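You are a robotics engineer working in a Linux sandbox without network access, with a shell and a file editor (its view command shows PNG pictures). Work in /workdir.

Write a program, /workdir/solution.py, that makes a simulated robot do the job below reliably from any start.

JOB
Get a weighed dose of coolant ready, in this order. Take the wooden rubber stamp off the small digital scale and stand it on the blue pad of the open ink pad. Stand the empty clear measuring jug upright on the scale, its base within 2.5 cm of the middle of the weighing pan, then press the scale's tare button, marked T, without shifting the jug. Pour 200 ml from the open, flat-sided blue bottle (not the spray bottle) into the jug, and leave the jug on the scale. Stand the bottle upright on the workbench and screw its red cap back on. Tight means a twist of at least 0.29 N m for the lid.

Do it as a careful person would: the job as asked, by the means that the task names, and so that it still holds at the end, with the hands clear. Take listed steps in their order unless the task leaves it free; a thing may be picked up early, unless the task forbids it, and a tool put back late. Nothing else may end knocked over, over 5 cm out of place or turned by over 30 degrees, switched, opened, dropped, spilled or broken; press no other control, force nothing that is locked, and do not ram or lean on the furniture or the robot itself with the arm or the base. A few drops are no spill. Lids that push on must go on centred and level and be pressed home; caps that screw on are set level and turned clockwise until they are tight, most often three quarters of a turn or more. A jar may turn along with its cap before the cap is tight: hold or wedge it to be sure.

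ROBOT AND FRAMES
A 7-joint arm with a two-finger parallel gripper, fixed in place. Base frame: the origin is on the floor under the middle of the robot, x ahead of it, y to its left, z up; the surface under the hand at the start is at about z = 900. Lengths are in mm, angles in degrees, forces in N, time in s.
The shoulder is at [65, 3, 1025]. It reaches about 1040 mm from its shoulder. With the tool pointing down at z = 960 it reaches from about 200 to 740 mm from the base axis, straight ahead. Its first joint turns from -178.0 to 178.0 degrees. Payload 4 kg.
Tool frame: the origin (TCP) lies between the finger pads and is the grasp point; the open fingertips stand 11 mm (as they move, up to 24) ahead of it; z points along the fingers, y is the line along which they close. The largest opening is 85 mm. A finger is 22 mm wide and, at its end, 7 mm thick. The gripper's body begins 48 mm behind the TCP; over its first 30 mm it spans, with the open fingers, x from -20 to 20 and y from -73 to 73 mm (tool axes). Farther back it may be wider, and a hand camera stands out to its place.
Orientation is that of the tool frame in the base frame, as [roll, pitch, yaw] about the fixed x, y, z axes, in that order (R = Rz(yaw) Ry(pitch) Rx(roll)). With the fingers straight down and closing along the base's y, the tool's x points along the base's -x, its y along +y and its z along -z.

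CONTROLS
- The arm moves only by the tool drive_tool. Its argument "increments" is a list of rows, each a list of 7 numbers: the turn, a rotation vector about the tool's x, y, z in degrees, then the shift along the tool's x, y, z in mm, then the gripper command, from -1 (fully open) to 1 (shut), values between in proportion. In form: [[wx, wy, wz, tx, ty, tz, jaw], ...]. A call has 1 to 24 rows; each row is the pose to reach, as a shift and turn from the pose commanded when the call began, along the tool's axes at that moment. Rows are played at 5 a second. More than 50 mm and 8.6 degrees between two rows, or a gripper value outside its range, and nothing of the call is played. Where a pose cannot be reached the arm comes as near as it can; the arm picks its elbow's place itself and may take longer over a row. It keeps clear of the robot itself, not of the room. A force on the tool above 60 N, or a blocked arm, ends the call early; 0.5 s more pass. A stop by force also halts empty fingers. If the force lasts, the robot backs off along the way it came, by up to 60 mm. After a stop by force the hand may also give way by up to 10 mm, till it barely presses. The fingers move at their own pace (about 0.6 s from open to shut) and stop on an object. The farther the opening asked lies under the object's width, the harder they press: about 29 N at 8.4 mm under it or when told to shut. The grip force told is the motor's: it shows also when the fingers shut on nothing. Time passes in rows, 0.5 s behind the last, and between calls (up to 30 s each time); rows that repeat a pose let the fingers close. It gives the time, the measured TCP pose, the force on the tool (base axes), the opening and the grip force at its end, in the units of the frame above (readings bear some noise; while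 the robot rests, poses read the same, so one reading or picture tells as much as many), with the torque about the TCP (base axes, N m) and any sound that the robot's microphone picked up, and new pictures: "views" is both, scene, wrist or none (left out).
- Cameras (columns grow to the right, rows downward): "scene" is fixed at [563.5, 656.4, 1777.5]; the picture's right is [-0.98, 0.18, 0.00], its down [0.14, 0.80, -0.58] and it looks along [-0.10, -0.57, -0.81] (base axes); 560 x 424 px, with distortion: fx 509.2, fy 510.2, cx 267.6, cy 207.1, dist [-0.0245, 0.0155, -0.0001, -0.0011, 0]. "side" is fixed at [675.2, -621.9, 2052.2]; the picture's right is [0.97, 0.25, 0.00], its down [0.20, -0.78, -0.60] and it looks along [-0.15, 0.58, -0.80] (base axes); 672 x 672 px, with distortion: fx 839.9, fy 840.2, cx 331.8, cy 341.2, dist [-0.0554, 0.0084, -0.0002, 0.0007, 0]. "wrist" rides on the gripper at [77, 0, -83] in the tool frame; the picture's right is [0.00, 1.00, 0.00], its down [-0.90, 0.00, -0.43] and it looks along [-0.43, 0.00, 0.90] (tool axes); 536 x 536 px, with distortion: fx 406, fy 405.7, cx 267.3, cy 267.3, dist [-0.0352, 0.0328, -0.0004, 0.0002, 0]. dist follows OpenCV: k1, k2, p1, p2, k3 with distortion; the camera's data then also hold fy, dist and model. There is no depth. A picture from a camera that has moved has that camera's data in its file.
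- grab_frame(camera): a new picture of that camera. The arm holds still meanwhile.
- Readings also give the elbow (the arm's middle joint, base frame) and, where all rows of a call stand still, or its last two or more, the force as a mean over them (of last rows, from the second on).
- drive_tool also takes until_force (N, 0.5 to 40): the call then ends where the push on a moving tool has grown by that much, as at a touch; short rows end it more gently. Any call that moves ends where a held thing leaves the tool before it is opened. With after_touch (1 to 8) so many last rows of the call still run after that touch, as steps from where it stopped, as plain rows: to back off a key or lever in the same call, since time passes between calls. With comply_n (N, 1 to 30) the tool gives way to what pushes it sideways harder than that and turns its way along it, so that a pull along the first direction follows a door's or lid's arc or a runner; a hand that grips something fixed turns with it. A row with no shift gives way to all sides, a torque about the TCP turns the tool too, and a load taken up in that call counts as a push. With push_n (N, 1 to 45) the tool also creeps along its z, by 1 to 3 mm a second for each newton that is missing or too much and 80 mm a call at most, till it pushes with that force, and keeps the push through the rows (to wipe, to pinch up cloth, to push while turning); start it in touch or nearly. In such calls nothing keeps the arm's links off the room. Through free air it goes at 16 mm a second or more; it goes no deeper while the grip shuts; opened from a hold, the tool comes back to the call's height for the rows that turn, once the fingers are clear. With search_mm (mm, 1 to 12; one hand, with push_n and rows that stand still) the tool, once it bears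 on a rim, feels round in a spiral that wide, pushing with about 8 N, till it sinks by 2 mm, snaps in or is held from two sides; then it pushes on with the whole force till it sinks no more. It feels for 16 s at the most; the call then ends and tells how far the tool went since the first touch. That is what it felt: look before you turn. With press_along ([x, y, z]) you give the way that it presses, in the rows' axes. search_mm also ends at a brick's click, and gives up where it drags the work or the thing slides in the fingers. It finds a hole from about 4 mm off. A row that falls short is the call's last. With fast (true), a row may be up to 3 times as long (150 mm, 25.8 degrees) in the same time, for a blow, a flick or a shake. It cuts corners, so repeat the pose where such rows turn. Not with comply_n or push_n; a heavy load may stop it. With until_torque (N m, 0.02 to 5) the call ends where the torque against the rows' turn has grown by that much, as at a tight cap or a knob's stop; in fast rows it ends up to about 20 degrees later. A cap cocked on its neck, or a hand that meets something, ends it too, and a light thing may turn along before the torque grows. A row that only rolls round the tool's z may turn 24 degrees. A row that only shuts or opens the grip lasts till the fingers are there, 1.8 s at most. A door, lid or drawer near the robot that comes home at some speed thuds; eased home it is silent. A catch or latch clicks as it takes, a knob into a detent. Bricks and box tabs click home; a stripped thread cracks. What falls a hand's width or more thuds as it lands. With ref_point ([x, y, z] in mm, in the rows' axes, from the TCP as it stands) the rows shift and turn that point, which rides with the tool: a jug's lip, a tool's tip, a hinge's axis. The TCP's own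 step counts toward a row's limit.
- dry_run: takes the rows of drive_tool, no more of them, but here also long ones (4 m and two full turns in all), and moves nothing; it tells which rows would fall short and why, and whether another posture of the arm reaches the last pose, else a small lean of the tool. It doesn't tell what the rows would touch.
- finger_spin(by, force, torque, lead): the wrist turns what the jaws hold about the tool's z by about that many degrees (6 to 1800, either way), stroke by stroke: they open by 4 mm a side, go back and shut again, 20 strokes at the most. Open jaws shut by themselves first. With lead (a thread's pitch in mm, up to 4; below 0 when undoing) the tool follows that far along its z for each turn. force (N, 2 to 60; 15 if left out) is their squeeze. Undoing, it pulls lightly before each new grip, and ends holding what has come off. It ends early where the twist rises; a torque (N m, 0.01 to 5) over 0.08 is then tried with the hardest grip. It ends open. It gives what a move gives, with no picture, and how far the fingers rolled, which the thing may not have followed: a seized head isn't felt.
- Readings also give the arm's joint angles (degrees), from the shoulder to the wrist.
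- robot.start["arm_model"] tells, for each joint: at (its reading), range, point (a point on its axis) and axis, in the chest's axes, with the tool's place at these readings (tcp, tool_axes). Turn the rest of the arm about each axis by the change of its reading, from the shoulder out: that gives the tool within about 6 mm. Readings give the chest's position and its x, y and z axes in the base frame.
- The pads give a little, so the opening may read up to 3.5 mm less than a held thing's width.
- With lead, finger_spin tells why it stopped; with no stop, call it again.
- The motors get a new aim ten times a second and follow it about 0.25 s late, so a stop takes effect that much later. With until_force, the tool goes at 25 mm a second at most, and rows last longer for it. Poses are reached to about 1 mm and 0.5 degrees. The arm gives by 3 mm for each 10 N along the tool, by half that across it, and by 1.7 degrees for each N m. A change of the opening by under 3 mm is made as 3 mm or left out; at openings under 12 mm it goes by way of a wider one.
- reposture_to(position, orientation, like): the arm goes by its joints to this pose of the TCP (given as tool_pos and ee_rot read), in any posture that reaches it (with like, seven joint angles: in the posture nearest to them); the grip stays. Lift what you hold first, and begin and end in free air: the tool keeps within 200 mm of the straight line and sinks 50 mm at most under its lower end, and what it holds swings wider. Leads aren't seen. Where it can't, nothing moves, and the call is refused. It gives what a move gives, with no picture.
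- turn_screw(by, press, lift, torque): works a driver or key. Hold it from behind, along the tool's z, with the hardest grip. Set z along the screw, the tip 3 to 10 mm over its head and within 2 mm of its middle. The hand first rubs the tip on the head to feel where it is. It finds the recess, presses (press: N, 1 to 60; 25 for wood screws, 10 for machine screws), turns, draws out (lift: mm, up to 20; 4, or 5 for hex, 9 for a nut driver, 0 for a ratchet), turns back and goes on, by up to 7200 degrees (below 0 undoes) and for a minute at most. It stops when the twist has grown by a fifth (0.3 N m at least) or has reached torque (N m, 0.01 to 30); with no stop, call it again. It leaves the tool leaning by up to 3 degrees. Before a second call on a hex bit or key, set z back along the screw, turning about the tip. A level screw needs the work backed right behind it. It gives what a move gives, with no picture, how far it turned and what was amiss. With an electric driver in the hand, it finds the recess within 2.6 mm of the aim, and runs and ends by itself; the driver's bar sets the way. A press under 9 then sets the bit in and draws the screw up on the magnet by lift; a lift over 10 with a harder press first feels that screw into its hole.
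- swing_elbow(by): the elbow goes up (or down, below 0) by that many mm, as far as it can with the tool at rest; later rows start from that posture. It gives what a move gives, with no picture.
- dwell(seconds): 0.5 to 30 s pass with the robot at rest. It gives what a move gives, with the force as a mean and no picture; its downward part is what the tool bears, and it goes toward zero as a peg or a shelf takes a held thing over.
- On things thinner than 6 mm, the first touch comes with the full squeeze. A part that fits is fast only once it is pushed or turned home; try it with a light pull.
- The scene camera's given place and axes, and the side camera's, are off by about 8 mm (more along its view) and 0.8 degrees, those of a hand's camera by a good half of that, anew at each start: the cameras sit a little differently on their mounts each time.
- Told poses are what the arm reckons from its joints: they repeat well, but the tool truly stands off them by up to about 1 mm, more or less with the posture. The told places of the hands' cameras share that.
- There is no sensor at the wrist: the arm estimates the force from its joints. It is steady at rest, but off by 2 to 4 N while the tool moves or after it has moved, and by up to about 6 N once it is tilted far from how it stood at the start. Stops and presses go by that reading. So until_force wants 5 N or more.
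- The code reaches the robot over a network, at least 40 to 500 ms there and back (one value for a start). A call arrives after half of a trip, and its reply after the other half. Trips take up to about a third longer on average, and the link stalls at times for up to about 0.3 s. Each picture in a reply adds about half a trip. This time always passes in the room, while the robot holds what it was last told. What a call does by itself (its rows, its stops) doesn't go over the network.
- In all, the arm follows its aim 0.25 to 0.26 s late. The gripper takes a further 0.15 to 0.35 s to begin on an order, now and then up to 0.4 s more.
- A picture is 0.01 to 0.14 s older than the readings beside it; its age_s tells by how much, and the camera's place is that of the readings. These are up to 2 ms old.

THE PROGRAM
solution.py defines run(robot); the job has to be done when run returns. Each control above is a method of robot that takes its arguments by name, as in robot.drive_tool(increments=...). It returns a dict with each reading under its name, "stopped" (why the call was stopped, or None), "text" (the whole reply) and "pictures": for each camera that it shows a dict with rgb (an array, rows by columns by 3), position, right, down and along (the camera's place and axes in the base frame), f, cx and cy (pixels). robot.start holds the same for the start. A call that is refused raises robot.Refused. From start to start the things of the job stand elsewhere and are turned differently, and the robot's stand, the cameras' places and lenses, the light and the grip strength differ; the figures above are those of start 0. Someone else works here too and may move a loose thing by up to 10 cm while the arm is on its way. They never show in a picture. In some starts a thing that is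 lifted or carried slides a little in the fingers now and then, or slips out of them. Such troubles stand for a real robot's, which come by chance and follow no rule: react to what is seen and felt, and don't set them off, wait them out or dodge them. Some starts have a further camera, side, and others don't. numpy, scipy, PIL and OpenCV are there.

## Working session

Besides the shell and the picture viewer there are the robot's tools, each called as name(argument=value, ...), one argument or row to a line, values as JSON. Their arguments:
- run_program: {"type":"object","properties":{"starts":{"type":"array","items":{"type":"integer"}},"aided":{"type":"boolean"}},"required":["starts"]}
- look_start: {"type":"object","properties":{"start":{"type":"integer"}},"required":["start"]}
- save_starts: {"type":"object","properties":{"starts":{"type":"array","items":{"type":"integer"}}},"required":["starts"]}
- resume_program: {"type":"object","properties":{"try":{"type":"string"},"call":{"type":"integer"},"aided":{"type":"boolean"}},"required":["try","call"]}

Start 0 reads:
clock: 0.0
tool_pos: [374.2, 43.4, 1256.2]
ee_rot: [-180.0, 0.1, 179.9]
wrist_force: [0.0, 0.0, 0.0]
moment: [0.0, 0.0, 0.0]
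finger_gap: 85.2
finger_force: 0.0
joint angles: [121.0, -19.5, 79.9, 65.4, 21.6, 116.3, 148.1]
elbow: [138.3, -110.0, 1423.9]
chest position: [0.1, 0.1, 1024.8]
chest axes: [[1.0, 0.0, 0.0], [0.0, 1.0, 0.0], [0.0, 0.0, 1.0]]
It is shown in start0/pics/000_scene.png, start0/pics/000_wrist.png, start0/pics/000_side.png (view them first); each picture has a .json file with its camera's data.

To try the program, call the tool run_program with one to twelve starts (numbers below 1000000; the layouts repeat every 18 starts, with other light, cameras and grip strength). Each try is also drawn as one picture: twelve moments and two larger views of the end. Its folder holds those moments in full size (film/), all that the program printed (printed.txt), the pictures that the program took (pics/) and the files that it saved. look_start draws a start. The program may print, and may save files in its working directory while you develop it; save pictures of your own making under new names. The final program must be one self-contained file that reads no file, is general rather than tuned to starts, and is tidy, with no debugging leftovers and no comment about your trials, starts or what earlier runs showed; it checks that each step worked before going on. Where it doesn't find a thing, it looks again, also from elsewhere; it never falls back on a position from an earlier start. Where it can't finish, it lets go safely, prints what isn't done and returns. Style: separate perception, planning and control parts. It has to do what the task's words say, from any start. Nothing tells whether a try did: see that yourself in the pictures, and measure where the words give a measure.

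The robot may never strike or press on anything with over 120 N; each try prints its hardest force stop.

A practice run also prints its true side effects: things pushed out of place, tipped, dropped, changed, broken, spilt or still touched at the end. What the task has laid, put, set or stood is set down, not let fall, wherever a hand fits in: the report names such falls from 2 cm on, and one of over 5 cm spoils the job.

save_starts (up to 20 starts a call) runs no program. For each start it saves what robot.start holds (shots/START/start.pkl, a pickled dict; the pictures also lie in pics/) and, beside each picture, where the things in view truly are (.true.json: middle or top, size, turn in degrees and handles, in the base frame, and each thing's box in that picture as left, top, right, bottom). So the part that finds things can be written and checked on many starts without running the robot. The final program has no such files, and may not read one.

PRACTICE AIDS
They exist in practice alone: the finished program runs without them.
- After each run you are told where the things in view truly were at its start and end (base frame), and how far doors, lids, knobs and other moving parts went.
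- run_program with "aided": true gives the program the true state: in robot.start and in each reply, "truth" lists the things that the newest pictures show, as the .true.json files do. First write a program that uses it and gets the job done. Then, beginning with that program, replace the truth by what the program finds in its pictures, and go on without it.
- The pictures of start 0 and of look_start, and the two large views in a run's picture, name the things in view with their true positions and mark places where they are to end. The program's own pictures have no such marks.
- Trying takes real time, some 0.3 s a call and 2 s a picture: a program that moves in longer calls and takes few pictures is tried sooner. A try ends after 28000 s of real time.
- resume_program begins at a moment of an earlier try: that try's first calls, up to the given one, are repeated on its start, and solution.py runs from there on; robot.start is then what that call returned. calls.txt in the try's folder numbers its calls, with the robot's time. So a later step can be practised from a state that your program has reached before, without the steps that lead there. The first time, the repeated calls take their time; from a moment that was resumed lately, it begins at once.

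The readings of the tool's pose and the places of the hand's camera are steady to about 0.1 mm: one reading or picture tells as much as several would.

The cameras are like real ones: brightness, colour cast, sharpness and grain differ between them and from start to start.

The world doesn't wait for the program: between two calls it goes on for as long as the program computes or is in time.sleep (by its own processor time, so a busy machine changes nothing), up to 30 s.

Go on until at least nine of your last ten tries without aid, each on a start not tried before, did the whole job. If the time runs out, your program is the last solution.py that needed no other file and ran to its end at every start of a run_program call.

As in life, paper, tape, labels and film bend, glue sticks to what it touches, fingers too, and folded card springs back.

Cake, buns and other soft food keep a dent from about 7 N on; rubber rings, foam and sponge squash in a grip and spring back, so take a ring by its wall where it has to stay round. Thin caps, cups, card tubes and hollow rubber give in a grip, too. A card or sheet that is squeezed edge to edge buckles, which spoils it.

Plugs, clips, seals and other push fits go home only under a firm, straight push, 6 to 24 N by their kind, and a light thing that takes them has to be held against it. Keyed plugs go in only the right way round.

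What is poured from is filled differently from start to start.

```bash
cd /workdir; ls -laR . | head -50; for f in start0/pics/*.json; do echo $f; cat $f; echo; done; nproc; free -g; python3 -V; python3 -c "import cv2, numpy, scipy; print(cv2.__version__, numpy.__version__, scipy.__version__)"; pip list 2>/dev/null
```

```text
.:
total 16
drwxr-xr-x  4 agent agent 4096 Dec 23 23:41 .
drwxr-xr-x 22 root  root  4096 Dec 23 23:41 ..
drwxr-xr-x  2 agent agent 4096 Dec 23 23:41 pics
drwxr-xr-x  3 agent agent 4096 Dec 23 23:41 start0

./pics:
total 8
drwxr-xr-x 2 agent agent 4096 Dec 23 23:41 .
drwxr-xr-x 4 agent agent 4096 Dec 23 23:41 ..

./start0:
total 12
drwxr-xr-x 3 agent agent 4096 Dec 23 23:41 .
drwxr-xr-x 4 agent agent 4096 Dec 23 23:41 ..
drwxr-xr-x 2 agent agent 4096 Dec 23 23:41 pics

./start0/pics:
total 1456
drwxr-xr-x 2 agent agent   4096 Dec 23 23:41 .
drwxr-xr-x 3 agent agent   4096 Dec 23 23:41 ..
-rw-r--r-- 1 agent agent    276 Jan  1  1970 000_scene.json
-rw-r--r-- 1 agent agent 382669 Jan  1  1970 000_scene.png
-rw-r--r-- 1 agent agent    274 Jan  1  1970 000_side.json
-rw-r--r-- 1 agent agent 673631 Jan  1  1970 000_side.png
-rw-r--r-- 1 agent agent    272 Jan  1  1970 000_wrist.json
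-rw-r--r-- 1 agent agent 408024 Jan  1  1970 000_wrist.png
start0/pics/000_scene.json
{"position": [563.5, 656.4, 1777.5], "right": [-0.9843, 0.1765, 0.0], "down": [0.1437, 0.8016, -0.5803], "along": [-0.1024, -0.5712, -0.8144], "f": 509.2, "cx": 267.6, "cy": 207.1, "fy": 510.2, "dist": [-0.0245, 0.0155, -0.0001, -0.0011, 0], "model": "radial", "age_s": 0.049}
start0/pics/000_side.json
{"position": [675.2, -621.9, 2052.2], "right": [0.9689, 0.2476, 0.0], "down": [0.1981, -0.7754, -0.5996], "along": [-0.1484, 0.581, -0.8003], "f": 839.9, "cx": 331.8, "cy": 341.2, "fy": 840.2, "dist": [-0.0554, 0.0084, -0.0002, 0.0007, 0], "model": "radial", "age_s": 0.041}
start0/pics/000_wrist.json
{"position": [298.0, 44.5, 1338.7], "right": [0.0004, 1.0, 0.0002], "down": [0.9024, -0.0004, 0.4308], "along": [0.4308, -0.0001, -0.9024], "f": 406.0, "cx": 267.3, "cy": 267.3, "fy": 405.7, "dist": [-0.0352, 0.0328, -0.0004, 0.0002, 0], "model": "radial", "age_s": 0.027}
2
               total        used        free      shared  buff/cache   available
Mem:               3           0           3           0           0           3
Swap:              0           0           0
Python 3.13.15
4.12.0 2.3.5 1.16.1
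```

View /workdir/start0/pics/000_scene.png

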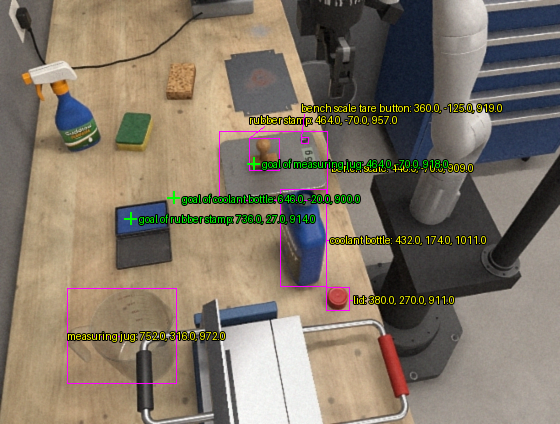

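View /workdir/start0/pics/000_wrist.png

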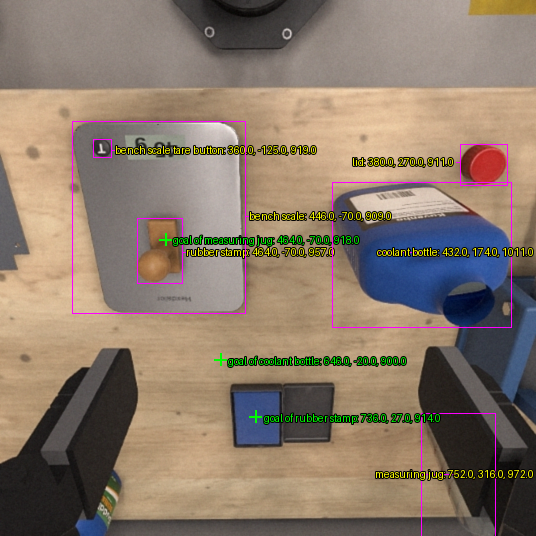

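View /workdir/start0/pics/000_side.png

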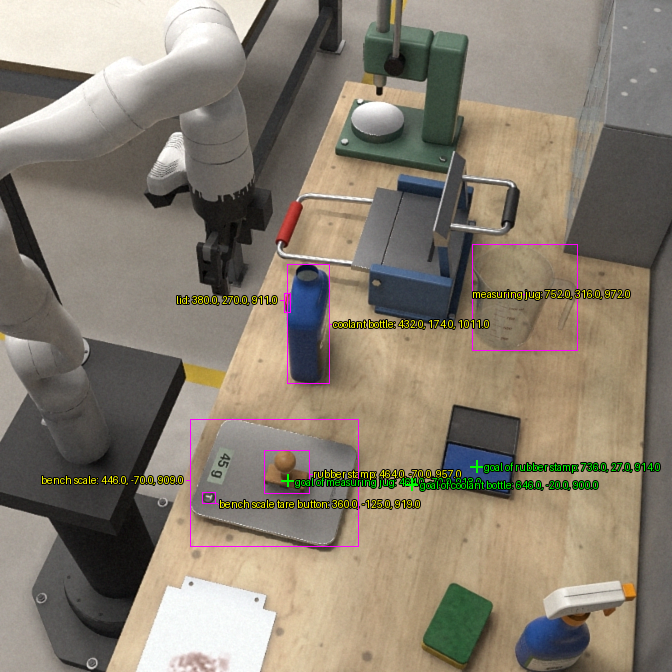

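save_starts(
  starts=[0,1,2,3,4,5,6,7,8,9,10,11,12,13,14,15,16,17],
)

```text
shots/0: start.pkl, pics/000_scene.true.json, pics/000_wrist.true.json, pics/000_side.true.json
shots/1: start.pkl, pics/000_scene.true.json, pics/000_wrist.true.json, pics/000_side.true.json
shots/2: start.pkl, pics/000_scene.true.json, pics/000_wrist.true.json, pics/000_side.true.json
shots/3: start.pkl, pics/000_scene.true.json, pics/000_wrist.true.json, pics/000_side.true.json
shots/4: start.pkl, pics/000_scene.true.json, pics/000_wrist.true.json, pics/000_side.true.json
shots/5: start.pkl, pics/000_scene.true.json, pics/000_wrist.true.json, pics/000_side.true.json
shots/6: start.pkl, pics/000_scene.true.json, pics/000_wrist.true.json, pics/000_side.true.json
shots/7: start.pkl, pics/000_scene.true.json, pics/000_wrist.true.json, pics/000_side.true.json
shots/8: start.pkl, pics/000_scene.true.json, pics/000_wrist.true.json, pics/000_side.true.json
shots/9: start.pkl, pics/000_scene.true.json, pics/000_wrist.true.json, pics/000_side.true.json
shots/10: start.pkl, pics/000_scene.true.json, pics/000_wrist.true.json, pics/000_side.true.json
shots/11: start.pkl, pics/000_scene.true.json, pics/000_wrist.true.json, pics/000_side.true.json
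shots/12: start.pkl, pics/000_scene.true.json, pics/000_wrist.true.json, pics/000_side.true.json
shots/13: start.pkl, pics/000_scene.true.json, pics/000_wrist.true.json, pics/000_side.true.json
shots/14: start.pkl, pics/000_scene.true.json, pics/000_wrist.true.json, pics/000_side.true.json
shots/15: start.pkl, pics/000_scene.true.json, pics/000_wrist.true.json, pics/000_side.true.json
shots/16: start.pkl, pics/000_scene.true.json, pics/000_wrist.true.json, pics/000_side.true.json
shots/17: start.pkl, pics/000_scene.true.json, pics/000_wrist.true.json, pics/000_side.true.json
```

```bash
cd /workdir; mkdir -p tmp dev; cat > dev/summ.py <<'E'
import json,glob,pickle,sys
import numpy as np
for s in range(18):
    T={}
    vis={}
    for c in ['scene','wrist','side']:
        try: d=json.load(open(f'shots/{s}/pics/000_{c}.true.json'))
        except: continue
        for t in d['things']: T[t['name']]=t; vis.setdefault(t['name'],[]).append(c)
    st=pickle.load(open(f'shots/{s}/start.pkl','rb'))
    print('==',s,st['tool_pos'],st['ee_rot'],st['joint angles'],st['chest position'],list(st['pictures']), [ (p['rgb'].shape[:2],p['f'],p['position'].tolist()) for p in st['pictures'].values()])
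    for n,t in sorted(T.items()):
        print('   ',n,{k:v for k,v in t.items() if k not in('name','box','axis','moves','now','shut_open','tilt')},vis[n])
E
python3 dev/summ.py | cut -c1-330 | head -130
```

```text
== 0 [374.2, 43.4, 1256.2] [-180.0, 0.1, 179.9] [121.0, -19.5, 79.9, 65.4, 21.6, 116.3, 148.1] [0.1, 0.1, 1024.8] ['scene', 'wrist', 'side'] [((424, 560), 509.2, [563.5, 656.4, 1777.5]), ((536, 536), 406.0, [298.0, 44.5, 1338.7]), ((672, 672), 839.9, [675.2, -621.9, 2052.2])]
    bench scale {'centre': [446.0, -70.0, 909.0], 'size': [170.0, 220.0, 18.0], 'yaw': -90.0, 'foot_top_z': [900.0, 918.0]} ['scene', 'wrist', 'side']
    bench scale pan {'top': [464.0, -70.0, 918.0], 'size': [146.0, 140.0], 'yaw': -90.0} ['scene', 'wrist', 'side']
    bench scale tare button {'centre': [360.0, -125.0, 919.0], 'handles': [[360.0, -125.0, 921.0]]} ['scene', 'wrist', 'side']
    coolant bottle {'centre': [432.0, 174.0, 1011.0], 'size': [117.0, 58.0, 223.0], 'yaw': 97.0, 'foot_top_z': [900.0, 1123.0]} ['scene', 'wrist', 'side']
    ink {'top': [736.0, 27.0, 914.0], 'size': [96.0, 58.0], 'yaw': 1.0} ['scene', 'wrist', 'side']
    lid {'centre': [380.0, 270.0, 911.0], 'size': [40.0, 40.0, 22.0], 'yaw': 0.0, 'foot_top_z': [900.0, 922.0]} ['scene', 'wrist', 'side']
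    measuring jug {'centre': [752.0, 316.0, 972.0], 'size': [173.0, 120.0, 145.0], 'yaw': 0.0, 'foot_top_z': [900.0, 1045.0], 'handles': [[832.0, 316.0, 980.0]]} ['scene', 'wrist', 'side']
    rubber stamp {'centre': [464.0, -70.0, 957.0], 'size': [62.0, 32.0, 78.0], 'yaw': 0.0, 'foot_top_z': [918.0, 996.0], 'handles': [[464.0, -70.0, 979.0]]} ['scene', 'wrist', 'side']
    workbench top {'top': [646.0, -20.0, 900.0], 'size': [1888.0, 668.0], 'yaw': -90.0} ['scene', 'wrist', 'side']
== 1 [370.0, -68.7, 1256.0] [-180.0, 0.0, -180.0] [32.8, 3.6, 51.2, 65.0, -3.1, 112.7, -162.9] [-0.1, -0.1, 1024.9] ['scene', 'wrist', 'side'] [((424, 560), 568.0, [30.0, 662.8, 1648.4]), ((536, 536), 406.0, [292.0, -68.6, 1338.5]), ((672, 672), 841.8, [705.5, -687.0, 2020.1])]
    bench scale {'centre': [396.0, -20.0, 909.0], 'size': [170.0, 220.0, 18.0], 'yaw': -90.0, 'foot_top_z': [900.0, 918.0]} ['scene', 'wrist', 'side']
    bench scale pan {'top': [414.0, -20.0, 918.0], 'size': [146.0, 140.0], 'yaw': -90.0} ['scene', 'wrist', 'side']
    bench scale tare button {'centre': [310.0, -75.0, 919.0], 'handles': [[310.0, -75.0, 921.0]]} ['scene', 'wrist', 'side']
    coolant bottle {'centre': [307.0, 223.0, 1011.0], 'size': [117.0, 58.0, 223.0], 'yaw': 94.0, 'foot_top_z': [900.0, 1123.0]} ['scene', 'wrist', 'side']
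    ink {'top': [833.0, -35.0, 914.0], 'size': [96.0, 58.0], 'yaw': 6.0} ['scene', 'wrist', 'side']
    measuring jug {'centre': [629.0, 142.0, 972.0], 'size': [173.0, 120.0, 145.0], 'yaw': 0.0, 'foot_top_z': [900.0, 1045.0], 'handles': [[709.0, 142.0, 980.0]]} ['scene', 'wrist', 'side']
    rubber stamp {'centre': [414.0, -20.0, 957.0], 'size': [62.0, 32.0, 78.0], 'yaw': 0.0, 'foot_top_z': [918.0, 996.0], 'handles': [[414.0, -20.0, 979.0]]} ['scene', 'wrist', 'side']
    thick steel plate {'centre': [376.0, -310.0, 901.0], 'size': [240.0, 160.0, 3.0], 'yaw': 91.0, 'foot_top_z': [900.0, 903.0]} ['scene', 'wrist', 'side']
    workbench top {'top': [596.0, 30.0, 900.0], 'size': [1888.0, 668.0], 'yaw': -90.0} ['scene', 'wrist', 'side']
== 2 [132.1, -352.3, 1256.0] [180.0, 0.0, -180.0] [-67.9, 9.6, 14.6, 57.0, -2.6, 113.7, -98.7] [0.1, 0.1, 1024.7] ['scene', 'wrist', 'side'] [((424, 560), 468.9, [669.5, 257.9, 1735.8]), ((536, 536), 406.0, [56.1, -353.0, 1338.7]), ((672, 672), 851.4, [-117.0, -993.9, 1938.0])]
    bench scale {'centre': [195.0, -365.0, 909.0], 'size': [170.0, 220.0, 18.0], 'yaw': -135.0, 'foot_top_z': [900.0, 918.0]} ['scene', 'wrist', 'side']
    bench scale pan {'top': [208.0, -378.0, 918.0], 'size': [146.0, 140.0], 'yaw': -135.0} ['scene', 'wrist', 'side']
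    bench scale tare button {'centre': [96.0, -343.0, 919.0], 'handles': [[96.0, -343.0, 921.0]]} ['scene', 'wrist', 'side']
    coolant bottle {'centre': [287.0, -205.0, 1011.0], 'size': [117.0, 58.0, 223.0], 'yaw': 65.0, 'foot_top_z': [900.0, 1123.0]} ['scene', 'wrist', 'side']
    ink {'top': [478.0, -458.0, 914.0], 'size': [96.0, 58.0], 'yaw': -8.0} ['scene', 'wrist', 'side']
    measuring jug {'centre': [684.0, -275.0, 972.0], 'size': [173.0, 120.0, 145.0], 'yaw': -45.0, 'foot_top_z': [900.0, 1045.0], 'handles': [[740.0, -331.0, 980.0]]} ['scene', 'wrist', 'side']
    rubber stamp {'centre': [208.0, -378.0, 957.0], 'size': [62.0, 32.0, 78.0], 'yaw': -45.0, 'foot_top_z': [918.0, 996.0], 'handles': [[208.0, -378.0, 979.0]]} ['scene', 'wrist', 'side']
    thick steel plate {'centre': [-24.0, -556.0, 901.0], 'size': [240.0, 160.0, 3.0], 'yaw': 46.0, 'foot_top_z': [900.0, 903.0]} ['scene', 'wrist', 'side']
    workbench top {'top': [372.0, -471.0, 900.0], 'size': [1888.0, 668.0], 'yaw': -135.0} ['scene', 'wrist', 'side']
== 3 [144.1, 347.4, 1255.9] [-180.0, 0.0, 180.0] [76.9, 9.5, 1.0, 57.0, -0.2, 113.6, 104.0] [-0.0, 0.2, 1024.8] ['scene', 'wrist', 'side'] [((424, 560), 534.7, [511.9, -337.5, 1645.9]), ((536, 536), 406.0, [66.4, 348.3, 1338.7]), ((672, 672), 851.4, [388.7, 1174.9, 1878.3])]
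    bench scale pan {'top': [414.0, 180.0, 918.0], 'size': [146.0, 140.0], 'yaw': -90.0} ['scene', 'wrist', 'side']
    bench scale tare button {'centre': [310.0, 125.0, 919.0], 'handles': [[310.0, 125.0, 921.0]]} ['scene', 'wrist', 'side']
    coolant bottle {'centre': [415.0, 361.0, 1011.0], 'size': [117.0, 58.0, 223.0], 'yaw': 37.0, 'foot_top_z': [900.0, 1123.0]} ['scene', 'wrist', 'side']
    ink {'top': [759.0, 164.0, 914.0], 'size': [96.0, 58.0], 'yaw': 5.0} ['scene', 'wrist', 'side']
    lid {'centre': [330.0, 520.0, 911.0], 'size': [40.0, 40.0, 22.0], 'yaw': 0.0, 'foot_top_z': [900.0, 922.0]} ['scene', 'wrist', 'side']
    measuring jug {'centre': [632.0, 359.0, 972.0], 'size': [173.0, 120.0, 145.0], 'yaw': 0.0, 'foot_top_z': [900.0, 1045.0], 'handles': [[712.0, 359.0, 980.0]]} ['scene', 'wrist', 'side']
    rubber stamp {'centre': [414.0, 180.0, 957.0], 'size': [62.0, 32.0, 78.0], 'yaw': 0.0, 'foot_top_z': [918.0, 996.0], 'handles': [[414.0, 180.0, 979.0]]} ['scene', 'wrist', 'side']
    workbench top {'top': [596.0, 230.0, 900.0], 'size': [1888.0, 668.0], 'yaw': -90.0} ['scene', 'wrist', 'side']
== 4 [297.0, 350.4, 1255.5] [179.7, -0.2, -179.8] [59.3, 19.8, 7.3, 42.8, -3.1, 117.4, 126.4] [0.1, 0.0, 1024.8] ['scene', 'wrist', 'side'] [((424, 560), 458.7, [995.4, -104.1, 1783.7]), ((536, 536), 406.0, [221.5, 350.4, 1338.8]), ((672, 672), 851.4, [409.5, -551.6, 2060.6])]
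    bench scale pan {'top': [660.0, -4.0, 918.0], 'size': [146.0, 140.0], 'yaw': -45.0} ['scene', 'wrist', 'side']
    bench scale tare button {'centre': [626.0, -117.0, 919.0], 'handles': [[626.0, -117.0, 921.0]]} ['scene', 'wrist', 'side']
    coolant bottle {'centre': [548.0, 231.0, 1011.0], 'size': [117.0, 58.0, 223.0], 'yaw': 152.0, 'foot_top_z': [900.0, 1123.0]} ['scene', 'wrist', 'side']
    folder bending handle {'centre': [288.0, 316.0, 962.0], 'handles': [[216.0, 245.0, 945.0]], 'pivot': [351.0, 379.0, 980.0]} ['scene', 'wrist', 'side']
    folder clamp {'centre': [436.0, 464.0, 1064.0], 'handles': [[487.0, 515.0, 1080.0]], 'pivot': [429.0, 457.0, 994.0]} ['scene', 'wrist', 'side']
    ink {'top': [838.0, 250.0, 914.0], 'size': [96.0, 58.0], 'yaw': -180.0} ['scene', 'wrist', 'side']
    lid {'centre': [361.0, 177.0, 911.0], 'size': [40.0, 40.0, 22.0], 'yaw': 45.0, 'foot_top_z': [900.0, 922.0]} ['scene', 'wrist', 'side']
    marking die {'centre': [40.0, 549.0, 1020.0]} ['scene', 'wrist', 'side']
    measuring jug {'centre': [686.0, 425.0, 972.0], 'size': [173.0, 120.0, 145.0], 'yaw': 45.0, 'foot_top_z': [900.0, 1045.0], 'handles': [[743.0, 481.0, 980.0]]} ['scene', 'wrist', 'side']
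    press lever {'centre': [96.0, 542.0, 1243.0], 'handles': [[96.0, 542.0, 1340.0]], 'pivot': [96.0, 542.0, 1110.0]} ['scene', 'wrist', 'side']
    press ram {'centre': [40.0, 549.0, 1127.0]} ['scene', 'wrist', 'side']
    rubber stamp {'centre': [660.0, -4.0, 957.0], 'size': [62.0, 32.0, 78.0], 'yaw': 45.0, 'foot_top_z': [918.0, 996.0], 'handles': [[660.0, -4.0, 979.0]]} ['scene', 'wrist', 'side']
    workbench top {'top': [754.0, 160.0, 900.0], 'size': [1888.0, 668.0], 'yaw': -45.0} ['scene', 'wrist', 'side']
== 5 [376.7, 1.3, 1256.0] [179.9, 0.0, -180.0] [114.9, -21.8, 76.9, 65.4, 24.0, 117.5, 152.6] [0.1, -0.1, 1024.9] ['scene', 'wrist', 'side'] [((424, 560), 568.0, [-399.6, -741.7, 1893.0]), ((536, 536), 406.0, [298.8, 0.8, 1338.9]), ((672, 672), 851.4, [541.6, -1257.9, 1893.0])]
    bench scale pan {'top': [364.0, -520.0, 918.0], 'size': [146.0, 140.0], 'yaw': -90.0} ['scene', 'wrist', 'side']
    bench scale tare button {'centre': [260.0, -575.0, 919.0], 'handles': [[260.0, -575.0, 921.0]]} ['scene', 'wrist', 'side']
    coolant bottle {'centre': [348.0, -336.0, 1011.0], 'size': [117.0, 58.0, 223.0], 'yaw': 25.0, 'foot_top_z': [900.0, 1123.0]} ['scene', 'wrist', 'side']
    folder bending handle {'centre': [327.0, -30.0, 962.0], 'handles': [[226.0, -30.0, 945.0]], 'pivot': [416.0, -30.0, 980.0]} ['scene', 'wrist', 'side']
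    folder clamp {'centre': [537.0, -30.0, 1064.0], 'handles': [[608.0, -30.0, 1080.0]], 'pivot': [526.0, -30.0, 994.0]} ['scene', 'wrist', 'side']
    ink {'top': [769.0, -438.0, 914.0], 'size': [96.0, 58.0], 'yaw': -156.0} ['scene', 'wrist', 'side']
    lid {'centre': [280.0, -180.0, 911.0], 'size': [40.0, 40.0, 22.0], 'yaw': 0.0, 'foot_top_z': [900.0, 922.0]} ['scene', 'wrist', 'side']
    marking die {'centre': [316.0, 310.0, 1020.0]} ['scene', 'wrist', 'side']
    measuring jug {'centre': [679.0, -257.0, 972.0], 'size': [173.0, 120.0, 145.0], 'yaw': 0.0, 'foot_top_z': [900.0, 1045.0], 'handles': [[759.0, -257.0, 980.0]]} ['scene', 'wrist', 'side']
    press lever {'centre': [351.0, 265.0, 1243.0], 'handles': [[351.0, 265.0, 1340.0]], 'pivot': [351.0, 265.0, 1110.0]} ['scene', 'wrist', 'side']
    press ram {'centre': [316.0, 310.0, 1127.0]} ['scene', 'wrist', 'side']
    rubber stamp {'centre': [364.0, -520.0, 957.0], 'size': [62.0, 32.0, 78.0], 'yaw': 0.0, 'foot_top_z': [918.0, 996.0], 'handles': [[364.0, -520.0, 979.0]]} ['scene', 'wrist', 'side']
    workbench top {'top': [546.0, -470.0, 900.0], 'size': [1888.0, 668.0], 'yaw': -90.0} ['scene', 'wrist', 'side']
== 6 [271.2, 260.3, 1256.1] [-180.0, 0.0, 180.0] [53.9, 6.1, 3.8, 60.9, -0.5, 112.9, 129.8] [0.1, -0.0, 1024.7] ['scene', 'wrist', 'side'] [((424, 560), 437.6, [854.3, -453.9, 1653.3]), ((536, 536), 406.0, [195.0, 261.0, 1339.0]), ((672, 672), 815.8, [141.0, -424.1, 1653.6])]
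    bench scale pan {'top': [660.0, -75.0, 918.0], 'size': [146.0, 140.0], 'yaw': -45.0} ['scene', 'wrist', 'side']
    bench scale tare button {'centre': [626.0, -187.0, 919.0], 'handles': [[626.0, -187.0, 921.0]]} ['scene', 'wrist', 'side']
    coolant bottle {'centre': [525.0, 25.0, 1011.0], 'size': [117.0, 58.0, 223.0], 'yaw': 163.0, 'foot_top_z': [900.0, 1123.0]} ['scene', 'wrist', 'side']
    folder bending handle {'centre': [288.0, 245.0, 962.0], 'handles': [[216.0, 174.0, 945.0]], 'pivot': [351.0, 308.0, 980.0]} ['scene', 'wrist', 'side']
    folder clamp {'centre': [436.0, 393.0, 1064.0], 'handles': [[487.0, 444.0, 1080.0]], 'pivot': [429.0, 386.0, 994.0]} ['scene', 'wrist', 'side']
    ink {'top': [848.0, 102.0, 914.0], 'size': [96.0, 58.0], 'yaw': 85.0} ['scene', 'wrist', 'side']
    lid {'centre': [361.0, 106.0, 911.0], 'size': [40.0, 40.0, 22.0], 'yaw': 45.0, 'foot_top_z': [900.0, 922.0]} ['scene', 'wrist', 'side']
    marking die {'centre': [40.0, 478.0, 1020.0]} ['scene', 'wrist', 'side']
    measuring jug {'centre': [587.0, 239.0, 972.0], 'size': [173.0, 120.0, 145.0], 'yaw': 45.0, 'foot_top_z': [900.0, 1045.0], 'handles': [[644.0, 296.0, 980.0]]} ['scene', 'wrist', 'side']
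    press lever {'centre': [96.0, 471.0, 1243.0], 'handles': [[96.0, 471.0, 1340.0]], 'pivot': [96.0, 471.0, 1110.0]} ['scene', 'wrist', 'side']
    press ram {'centre': [40.0, 478.0, 1127.0]} ['scene', 'wrist', 'side']
    rubber stamp {'centre': [660.0, -75.0, 957.0], 'size': [62.0, 32.0, 78.0], 'yaw': 45.0, 'foot_top_z': [918.0, 996.0], 'handles': [[660.0, -75.0, 979.0]]} ['scene', 'wrist', 'side']
    workbench top {'top': [754.0, 89.0, 900.0], 'size': [1888.0, 668.0], 'yaw': -45.0} ['scene', 'wrist', 'side']
== 7 [282.2, 362.6, 1255.6] [179.9, 0.1, -180.0] [58.7, 20.3, 1.0, 42.1, -0.4, 117.5, 122.0] [-0.1, 0.1, 1024.8] ['scene', 'wrist', 'side'] [((424, 560), 527.3, [477.3, -365.6, 1754.7]), ((536, 536), 406.0, [205.8, 363.7, 1338.1]), ((672, 672), 851.4, [581.9, 1108.5, 2008.5])]
    bench scale {'centre': [296.0, 80.0, 909.0], 'size': [170.0, 220.0, 18.0], 'yaw': -90.0, 'foot_top_z': [900.0, 918.0]} ['scene', 'wrist', 'side']
    bench scale pan {'top': [314.0, 80.0, 918.0], 'size': [146.0, 140.0], 'yaw': -90.0} ['scene', 'wrist', 'side']
    bench scale tare button {'centre': [210.0, 25.0, 919.0], 'handles': [[210.0, 25.0, 921.0]]} ['scene', 'wrist', 'side']
    coolant bottle {'centre': [316.0, 380.0, 1011.0], 'size': [117.0, 58.0, 223.0], 'yaw': 72.0, 'foot_top_z': [900.0, 1123.0]} ['scene', 'wrist', 'side']
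    folder bending handle {'centre': [277.0, 570.0, 962.0], 'handles': [[176.0, 570.0, 945.0]], 'pivot': [366.0, 570.0, 980.0]} ['scene', 'wrist', 'side']
    folder clamp {'centre': [487.0, 570.0, 1064.0], 'handles': [[558.0, 570.0, 1080.0]], 'pivot': [476.0, 570.0, 994.0]} ['scene', 'wrist', 'side']
    ink {'top': [651.0, 118.0, 914.0], 'size': [96.0, 58.0], 'yaw': 58.0} ['scene', 'wrist', 'side']
    lid {'centre': [230.0, 420.0, 911.0], 'size': [40.0, 40.0, 22.0], 'yaw': 0.0, 'foot_top_z': [900.0, 922.0]} ['scene', 'wrist', 'side']
    measuring jug {'centre': [650.0, 515.0, 972.0], 'size': [173.0, 120.0, 145.0], 'yaw': 0.0, 'foot_top_z': [900.0, 1045.0], 'handles': [[730.0, 515.0, 980.0]]} ['scene', 'wrist', 'side']
    rubber stamp {'centre': [314.0, 80.0, 957.0], 'size': [62.0, 32.0, 78.0], 'yaw': 0.0, 'foot_top_z': [918.0, 996.0], 'handles': [[314.0, 80.0, 979.0]]} ['scene', 'wrist', 'side']
    workbench top {'top': [496.0, 130.0, 900.0], 'size': [1888.0, 668.0], 'yaw': -90.0} ['scene', 'wrist', 'side']
== 8 [369.8, 242.4, 1256.1] [-180.0, 0.1, 179.9] [35.3, 15.1, -4.3, 49.6, 1.3, 115.2, 141.0] [-0.1, -0.1, 1024.9] ['scene', 'wrist', 'side'] [((424, 560), 474.3, [803.7, -424.2, 1755.1]), ((536, 536), 406.0, [293.0, 243.6, 1338.9]), ((672, 672), 563.5, [309.6, 654.7, 1755.4])]
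    bench scale pan {'top': [660.0, -75.0, 918.0], 'size': [146.0, 140.0], 'yaw': -45.0} ['scene', 'wrist', 'side']
    bench scale tare button {'centre': [626.0, -188.0, 919.0], 'handles': [[626.0, -188.0, 921.0]]} ['scene', 'wrist', 'side']
    coolant bottle {'centre': [505.0, 130.0, 1011.0], 'size': [117.0, 58.0, 223.0], 'yaw': -84.0, 'foot_top_z': [900.0, 1123.0]} ['scene', 'wrist', 'side']
    folder bending handle {'centre': [288.0, 245.0, 962.0], 'handles': [[216.0, 174.0, 945.0]], 'pivot': [351.0, 308.0, 980.0]} ['scene', 'wrist', 'side']
    folder clamp {'centre': [436.0, 393.0, 1064.0], 'handles': [[487.0, 444.0, 1080.0]], 'pivot': [429.0, 386.0, 994.0]} ['scene', 'wrist', 'side']
    ink {'top': [845.0, 191.0, 914.0], 'size': [96.0, 58.0], 'yaw': 178.0} ['scene', 'wrist', 'side']
    lid {'centre': [361.0, 106.0, 911.0], 'size': [40.0, 40.0, 22.0], 'yaw': 45.0, 'foot_top_z': [900.0, 922.0]} ['scene', 'wrist', 'side']
    measuring jug {'centre': [716.0, 324.0, 972.0], 'size': [173.0, 120.0, 145.0], 'yaw': 45.0, 'foot_top_z': [900.0, 1045.0], 'handles': [[773.0, 381.0, 980.0]]} ['scene', 'wrist', 'side']
    press lever {'centre': [96.0, 471.0, 1243.0], 'handles': [[96.0, 471.0, 1340.0]], 'pivot': [96.0, 471.0, 1110.0]} ['scene', 'wrist', 'side']
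    press ram {'centre': [40.0, 478.0, 1127.0]} ['scene', 'wrist', 'side']
    rubber stamp {'centre': [660.0, -75.0, 957.0], 'size': [62.0, 32.0, 78.0], 'yaw': 45.0, 'foot_top_z': [918.0, 996.0], 'handles': [[660.0, -75.0, 979.0]]} ['scene', 'wrist', 'side']
    workbench top {'top': [754.0, 89.0, 900.0], 'size': [1888.0, 668.0], 'yaw': -45.0} ['scene', 'wrist', 'side']
== 9 [109.9, 359.8, 1255.8] [-180.0, 0.0, -180.0] [82.6, 10.3, 1.0, 55.9, -0.2, 113.8, 98.3] [-0.0, -0.0, 1024.9] ['scene', 'wrist', 'side'] [((424, 560), 532.9, [770.9, 36.8, 1749.8]), ((536, 536), 406.0, [32.0, 359.4, 1338.8]), ((672, 672), 592.6, [138.6, 976.1, 1749.3])]
    bench scale pan {'top': [378.0, 208.0, 918.0], 'size': [146.0, 140.0], 'yaw': -45.0} ['scene', 'wrist', 'side']
    bench scale tare button {'centre': [343.0, 95.0, 919.0], 'handles': [[343.0, 95.0, 921.0]]} ['scene', 'wrist', 'side']
    coolant bottle {'centre': [240.0, 286.0, 1011.0], 'size': [117.0, 58.0, 223.0], 'yaw': 56.0, 'foot_top_z': [900.0, 1123.0]} ['scene', 'wrist', 'side']
    folder bending handle {'centre': [5.0, 528.0, 962.0], 'handles': [[-66.0, 457.0, 945.0]], 'pivot': [68.0, 591.0, 980.0]} ['scene', 'wrist', 'side']
    folder clamp {'centre': [153.0, 676.0, 1064.0], 'handles': [[204.0, 727.0, 1080.0]], 'pivot': [146.0, 669.0, 994.0]} ['scene', 'wrist', 'side']
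    ink {'top': [470.0, 431.0, 914.0], 'size': [96.0, 58.0], 'yaw': 20.0} ['scene', 'wrist', 'side']
    lid {'centre': [78.0, 389.0, 911.0], 'size': [40.0, 40.0, 22.0], 'yaw': 45.0, 'foot_top_z': [900.0, 922.0]} ['scene', 'wrist', 'side']
    measuring jug {'centre': [309.0, 727.0, 972.0], 'size': [173.0, 120.0, 145.0], 'yaw': 45.0, 'foot_top_z': [900.0, 1045.0], 'handles': [[366.0, 783.0, 980.0]]} ['scene', 'wrist', 'side']
    rubber stamp {'centre': [378.0, 208.0, 957.0], 'size': [62.0, 32.0, 78.0], 'yaw': 45.0, 'foot_top_z': [918.0, 996.0], 'handles': [[378.0, 208.0, 979.0]]} ['scene', 'wrist', 'side']
    workbench top {'top': [471.0, 372.0, 900.0], 'size': [1888.0, 668.0], 'yaw': -45.0} ['scene', 'wrist', 'side']
== 10 [374.0, 15.8, 1129.4] [179.9, 0.2, 179.9] [71.9, 34.4, 119.0, 92.9, -30.6, 103.3, -135.8] [-0.1, -0.1, 1024.7] ['scene', 'wrist', 'side'] [((424, 560), 478.2, [-152.1, 1026.6, 1611.6]), ((536, 536), 406.0, [297.4, 14.7, 1211.7]), ((672, 672), 851.4, [-883.7, 1129.1, 2034.6])]
    bench scale {'centre': [365.0, 266.0, 909.0], 'size': [170.0, 220.0, 18.0], 'yaw': -45.0, 'foot_top_z': [900.0, 918.0]} ['scene', 'wrist', 'side']
    bench scale pan {'top': [378.0, 279.0, 918.0], 'size': [146.0, 140.0], 'yaw': -45.0} ['scene', 'wrist', 'side']
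    bench scale tare button {'centre': [343.0, 166.0, 919.0], 'handles': [[343.0, 166.0, 921.0]]} ['scene', 'wrist', 'side']
    coolant bottle {'centre': [177.0, 496.0, 1011.0], 'size': [117.0, 58.0, 223.0], 'yaw': 143.0, 'foot_top_z': [900.0, 1123.0]} ['scene', 'wrist', 'side']
    ink {'top': [492.0, 613.0, 914.0], 'size': [96.0, 58.0], 'yaw': 175.0} ['scene', 'wrist', 'side']
    measuring jug {'centre': [307.0, 790.0, 972.0], 'size': [173.0, 120.0, 145.0], 'yaw': 45.0, 'foot_top_z': [900.0, 1045.0], 'handles': [[364.0, 846.0, 980.0]]} ['scene', 'wrist', 'side']
    rubber stamp {'centre': [378.0, 279.0, 957.0], 'size': [62.0, 32.0, 78.0], 'yaw': 45.0, 'foot_top_z': [918.0, 996.0], 'handles': [[378.0, 279.0, 979.0]]} ['scene', 'wrist', 'side']
    sanding block {'centre': [711.0, 174.0, 915.0], 'size': [110.0, 62.0, 30.0], 'yaw': 125.0, 'foot_top_z': [900.0, 930.0]} ['scene', 'wrist', 'side']
    thick steel plate {'centre': [556.0, 47.0, 901.0], 'size': [240.0, 160.0, 3.0], 'yaw': 136.0, 'foot_top_z': [900.0, 903.0]} ['scene', 'wrist', 'side']
    workbench top {'top': [471.0, 443.0, 900.0], 'size': [1888.0, 668.0], 'yaw': -45.0} ['scene', 'wrist', 'side']
== 11 [358.3, 114.4, 1256.1] [179.9, 0.0, -180.0] [3.8, 4.8, -19.5, 62.8, 1.7, 112.6, 157.4] [-0.1, -0.0, 1024.8] ['scene', 'wrist', 'side'] [((424, 560), 537.4, [986.4, -138.8, 1744.7]), ((536, 536), 406.0, [280.5, 114.3, 1338.8]), ((672, 672), 851.4, [66.7, 764.0, 2014.6])]
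    bench scale pan {'top': [660.0, -4.0, 918.0], 'size': [146.0, 140.0], 'yaw': -45.0} ['scene', 'wrist', 'side']
```

```bash
cd /workdir; cat > dev/mont.py <<'E'
import sys,cv2,numpy as np
def mont(files,out,cols=3,w=None,labels=None):
    ims=[cv2.imread(f) if isinstance(f,str) else f for f in files]
    if w: ims=[cv2.resize(i,(w,int(i.shape[0]*w/i.shape[1])),interpolation=cv2.INTER_AREA if w<i.shape[1] else cv2.INTER_CUBIC) for i in ims]
    H=max(i.shape[0] for i in ims);W=max(i.shape[1] for i in ims)
    rows=(len(ims)+cols-1)//cols
    o=np.zeros((rows*H,cols*W,3),np.uint8)
    for k,i in enumerate(ims):
        i=i.copy()
        if labels: cv2.putText(i,str(labels[k]),(4,16),0,0.55,(0,255,255),2)
        o[k//cols*H:k//cols*H+i.shape[0],k%cols*W:k%cols*W+i.shape[1]]=i
    cv2.imwrite(out,o)
if __name__=='__main__':
    out=sys.argv[1];cols=int(sys.argv[2]);w=int(sys.argv[3])
    fs=sys.argv[4:]
    mont(fs,out,cols,w or None,labels=[f[-26:-4] for f in fs])
E
python3 dev/mont.py tmp/a.png 3 0 shots/{0,1,2,3,4,5,6,7,8}/pics/000_scene.png; python3 dev/mont.py tmp/b.png 3 0 shots/{9,10,11,12,13,14,15,16,17}/pics/000_scene.png
```

```text
(no output)
```

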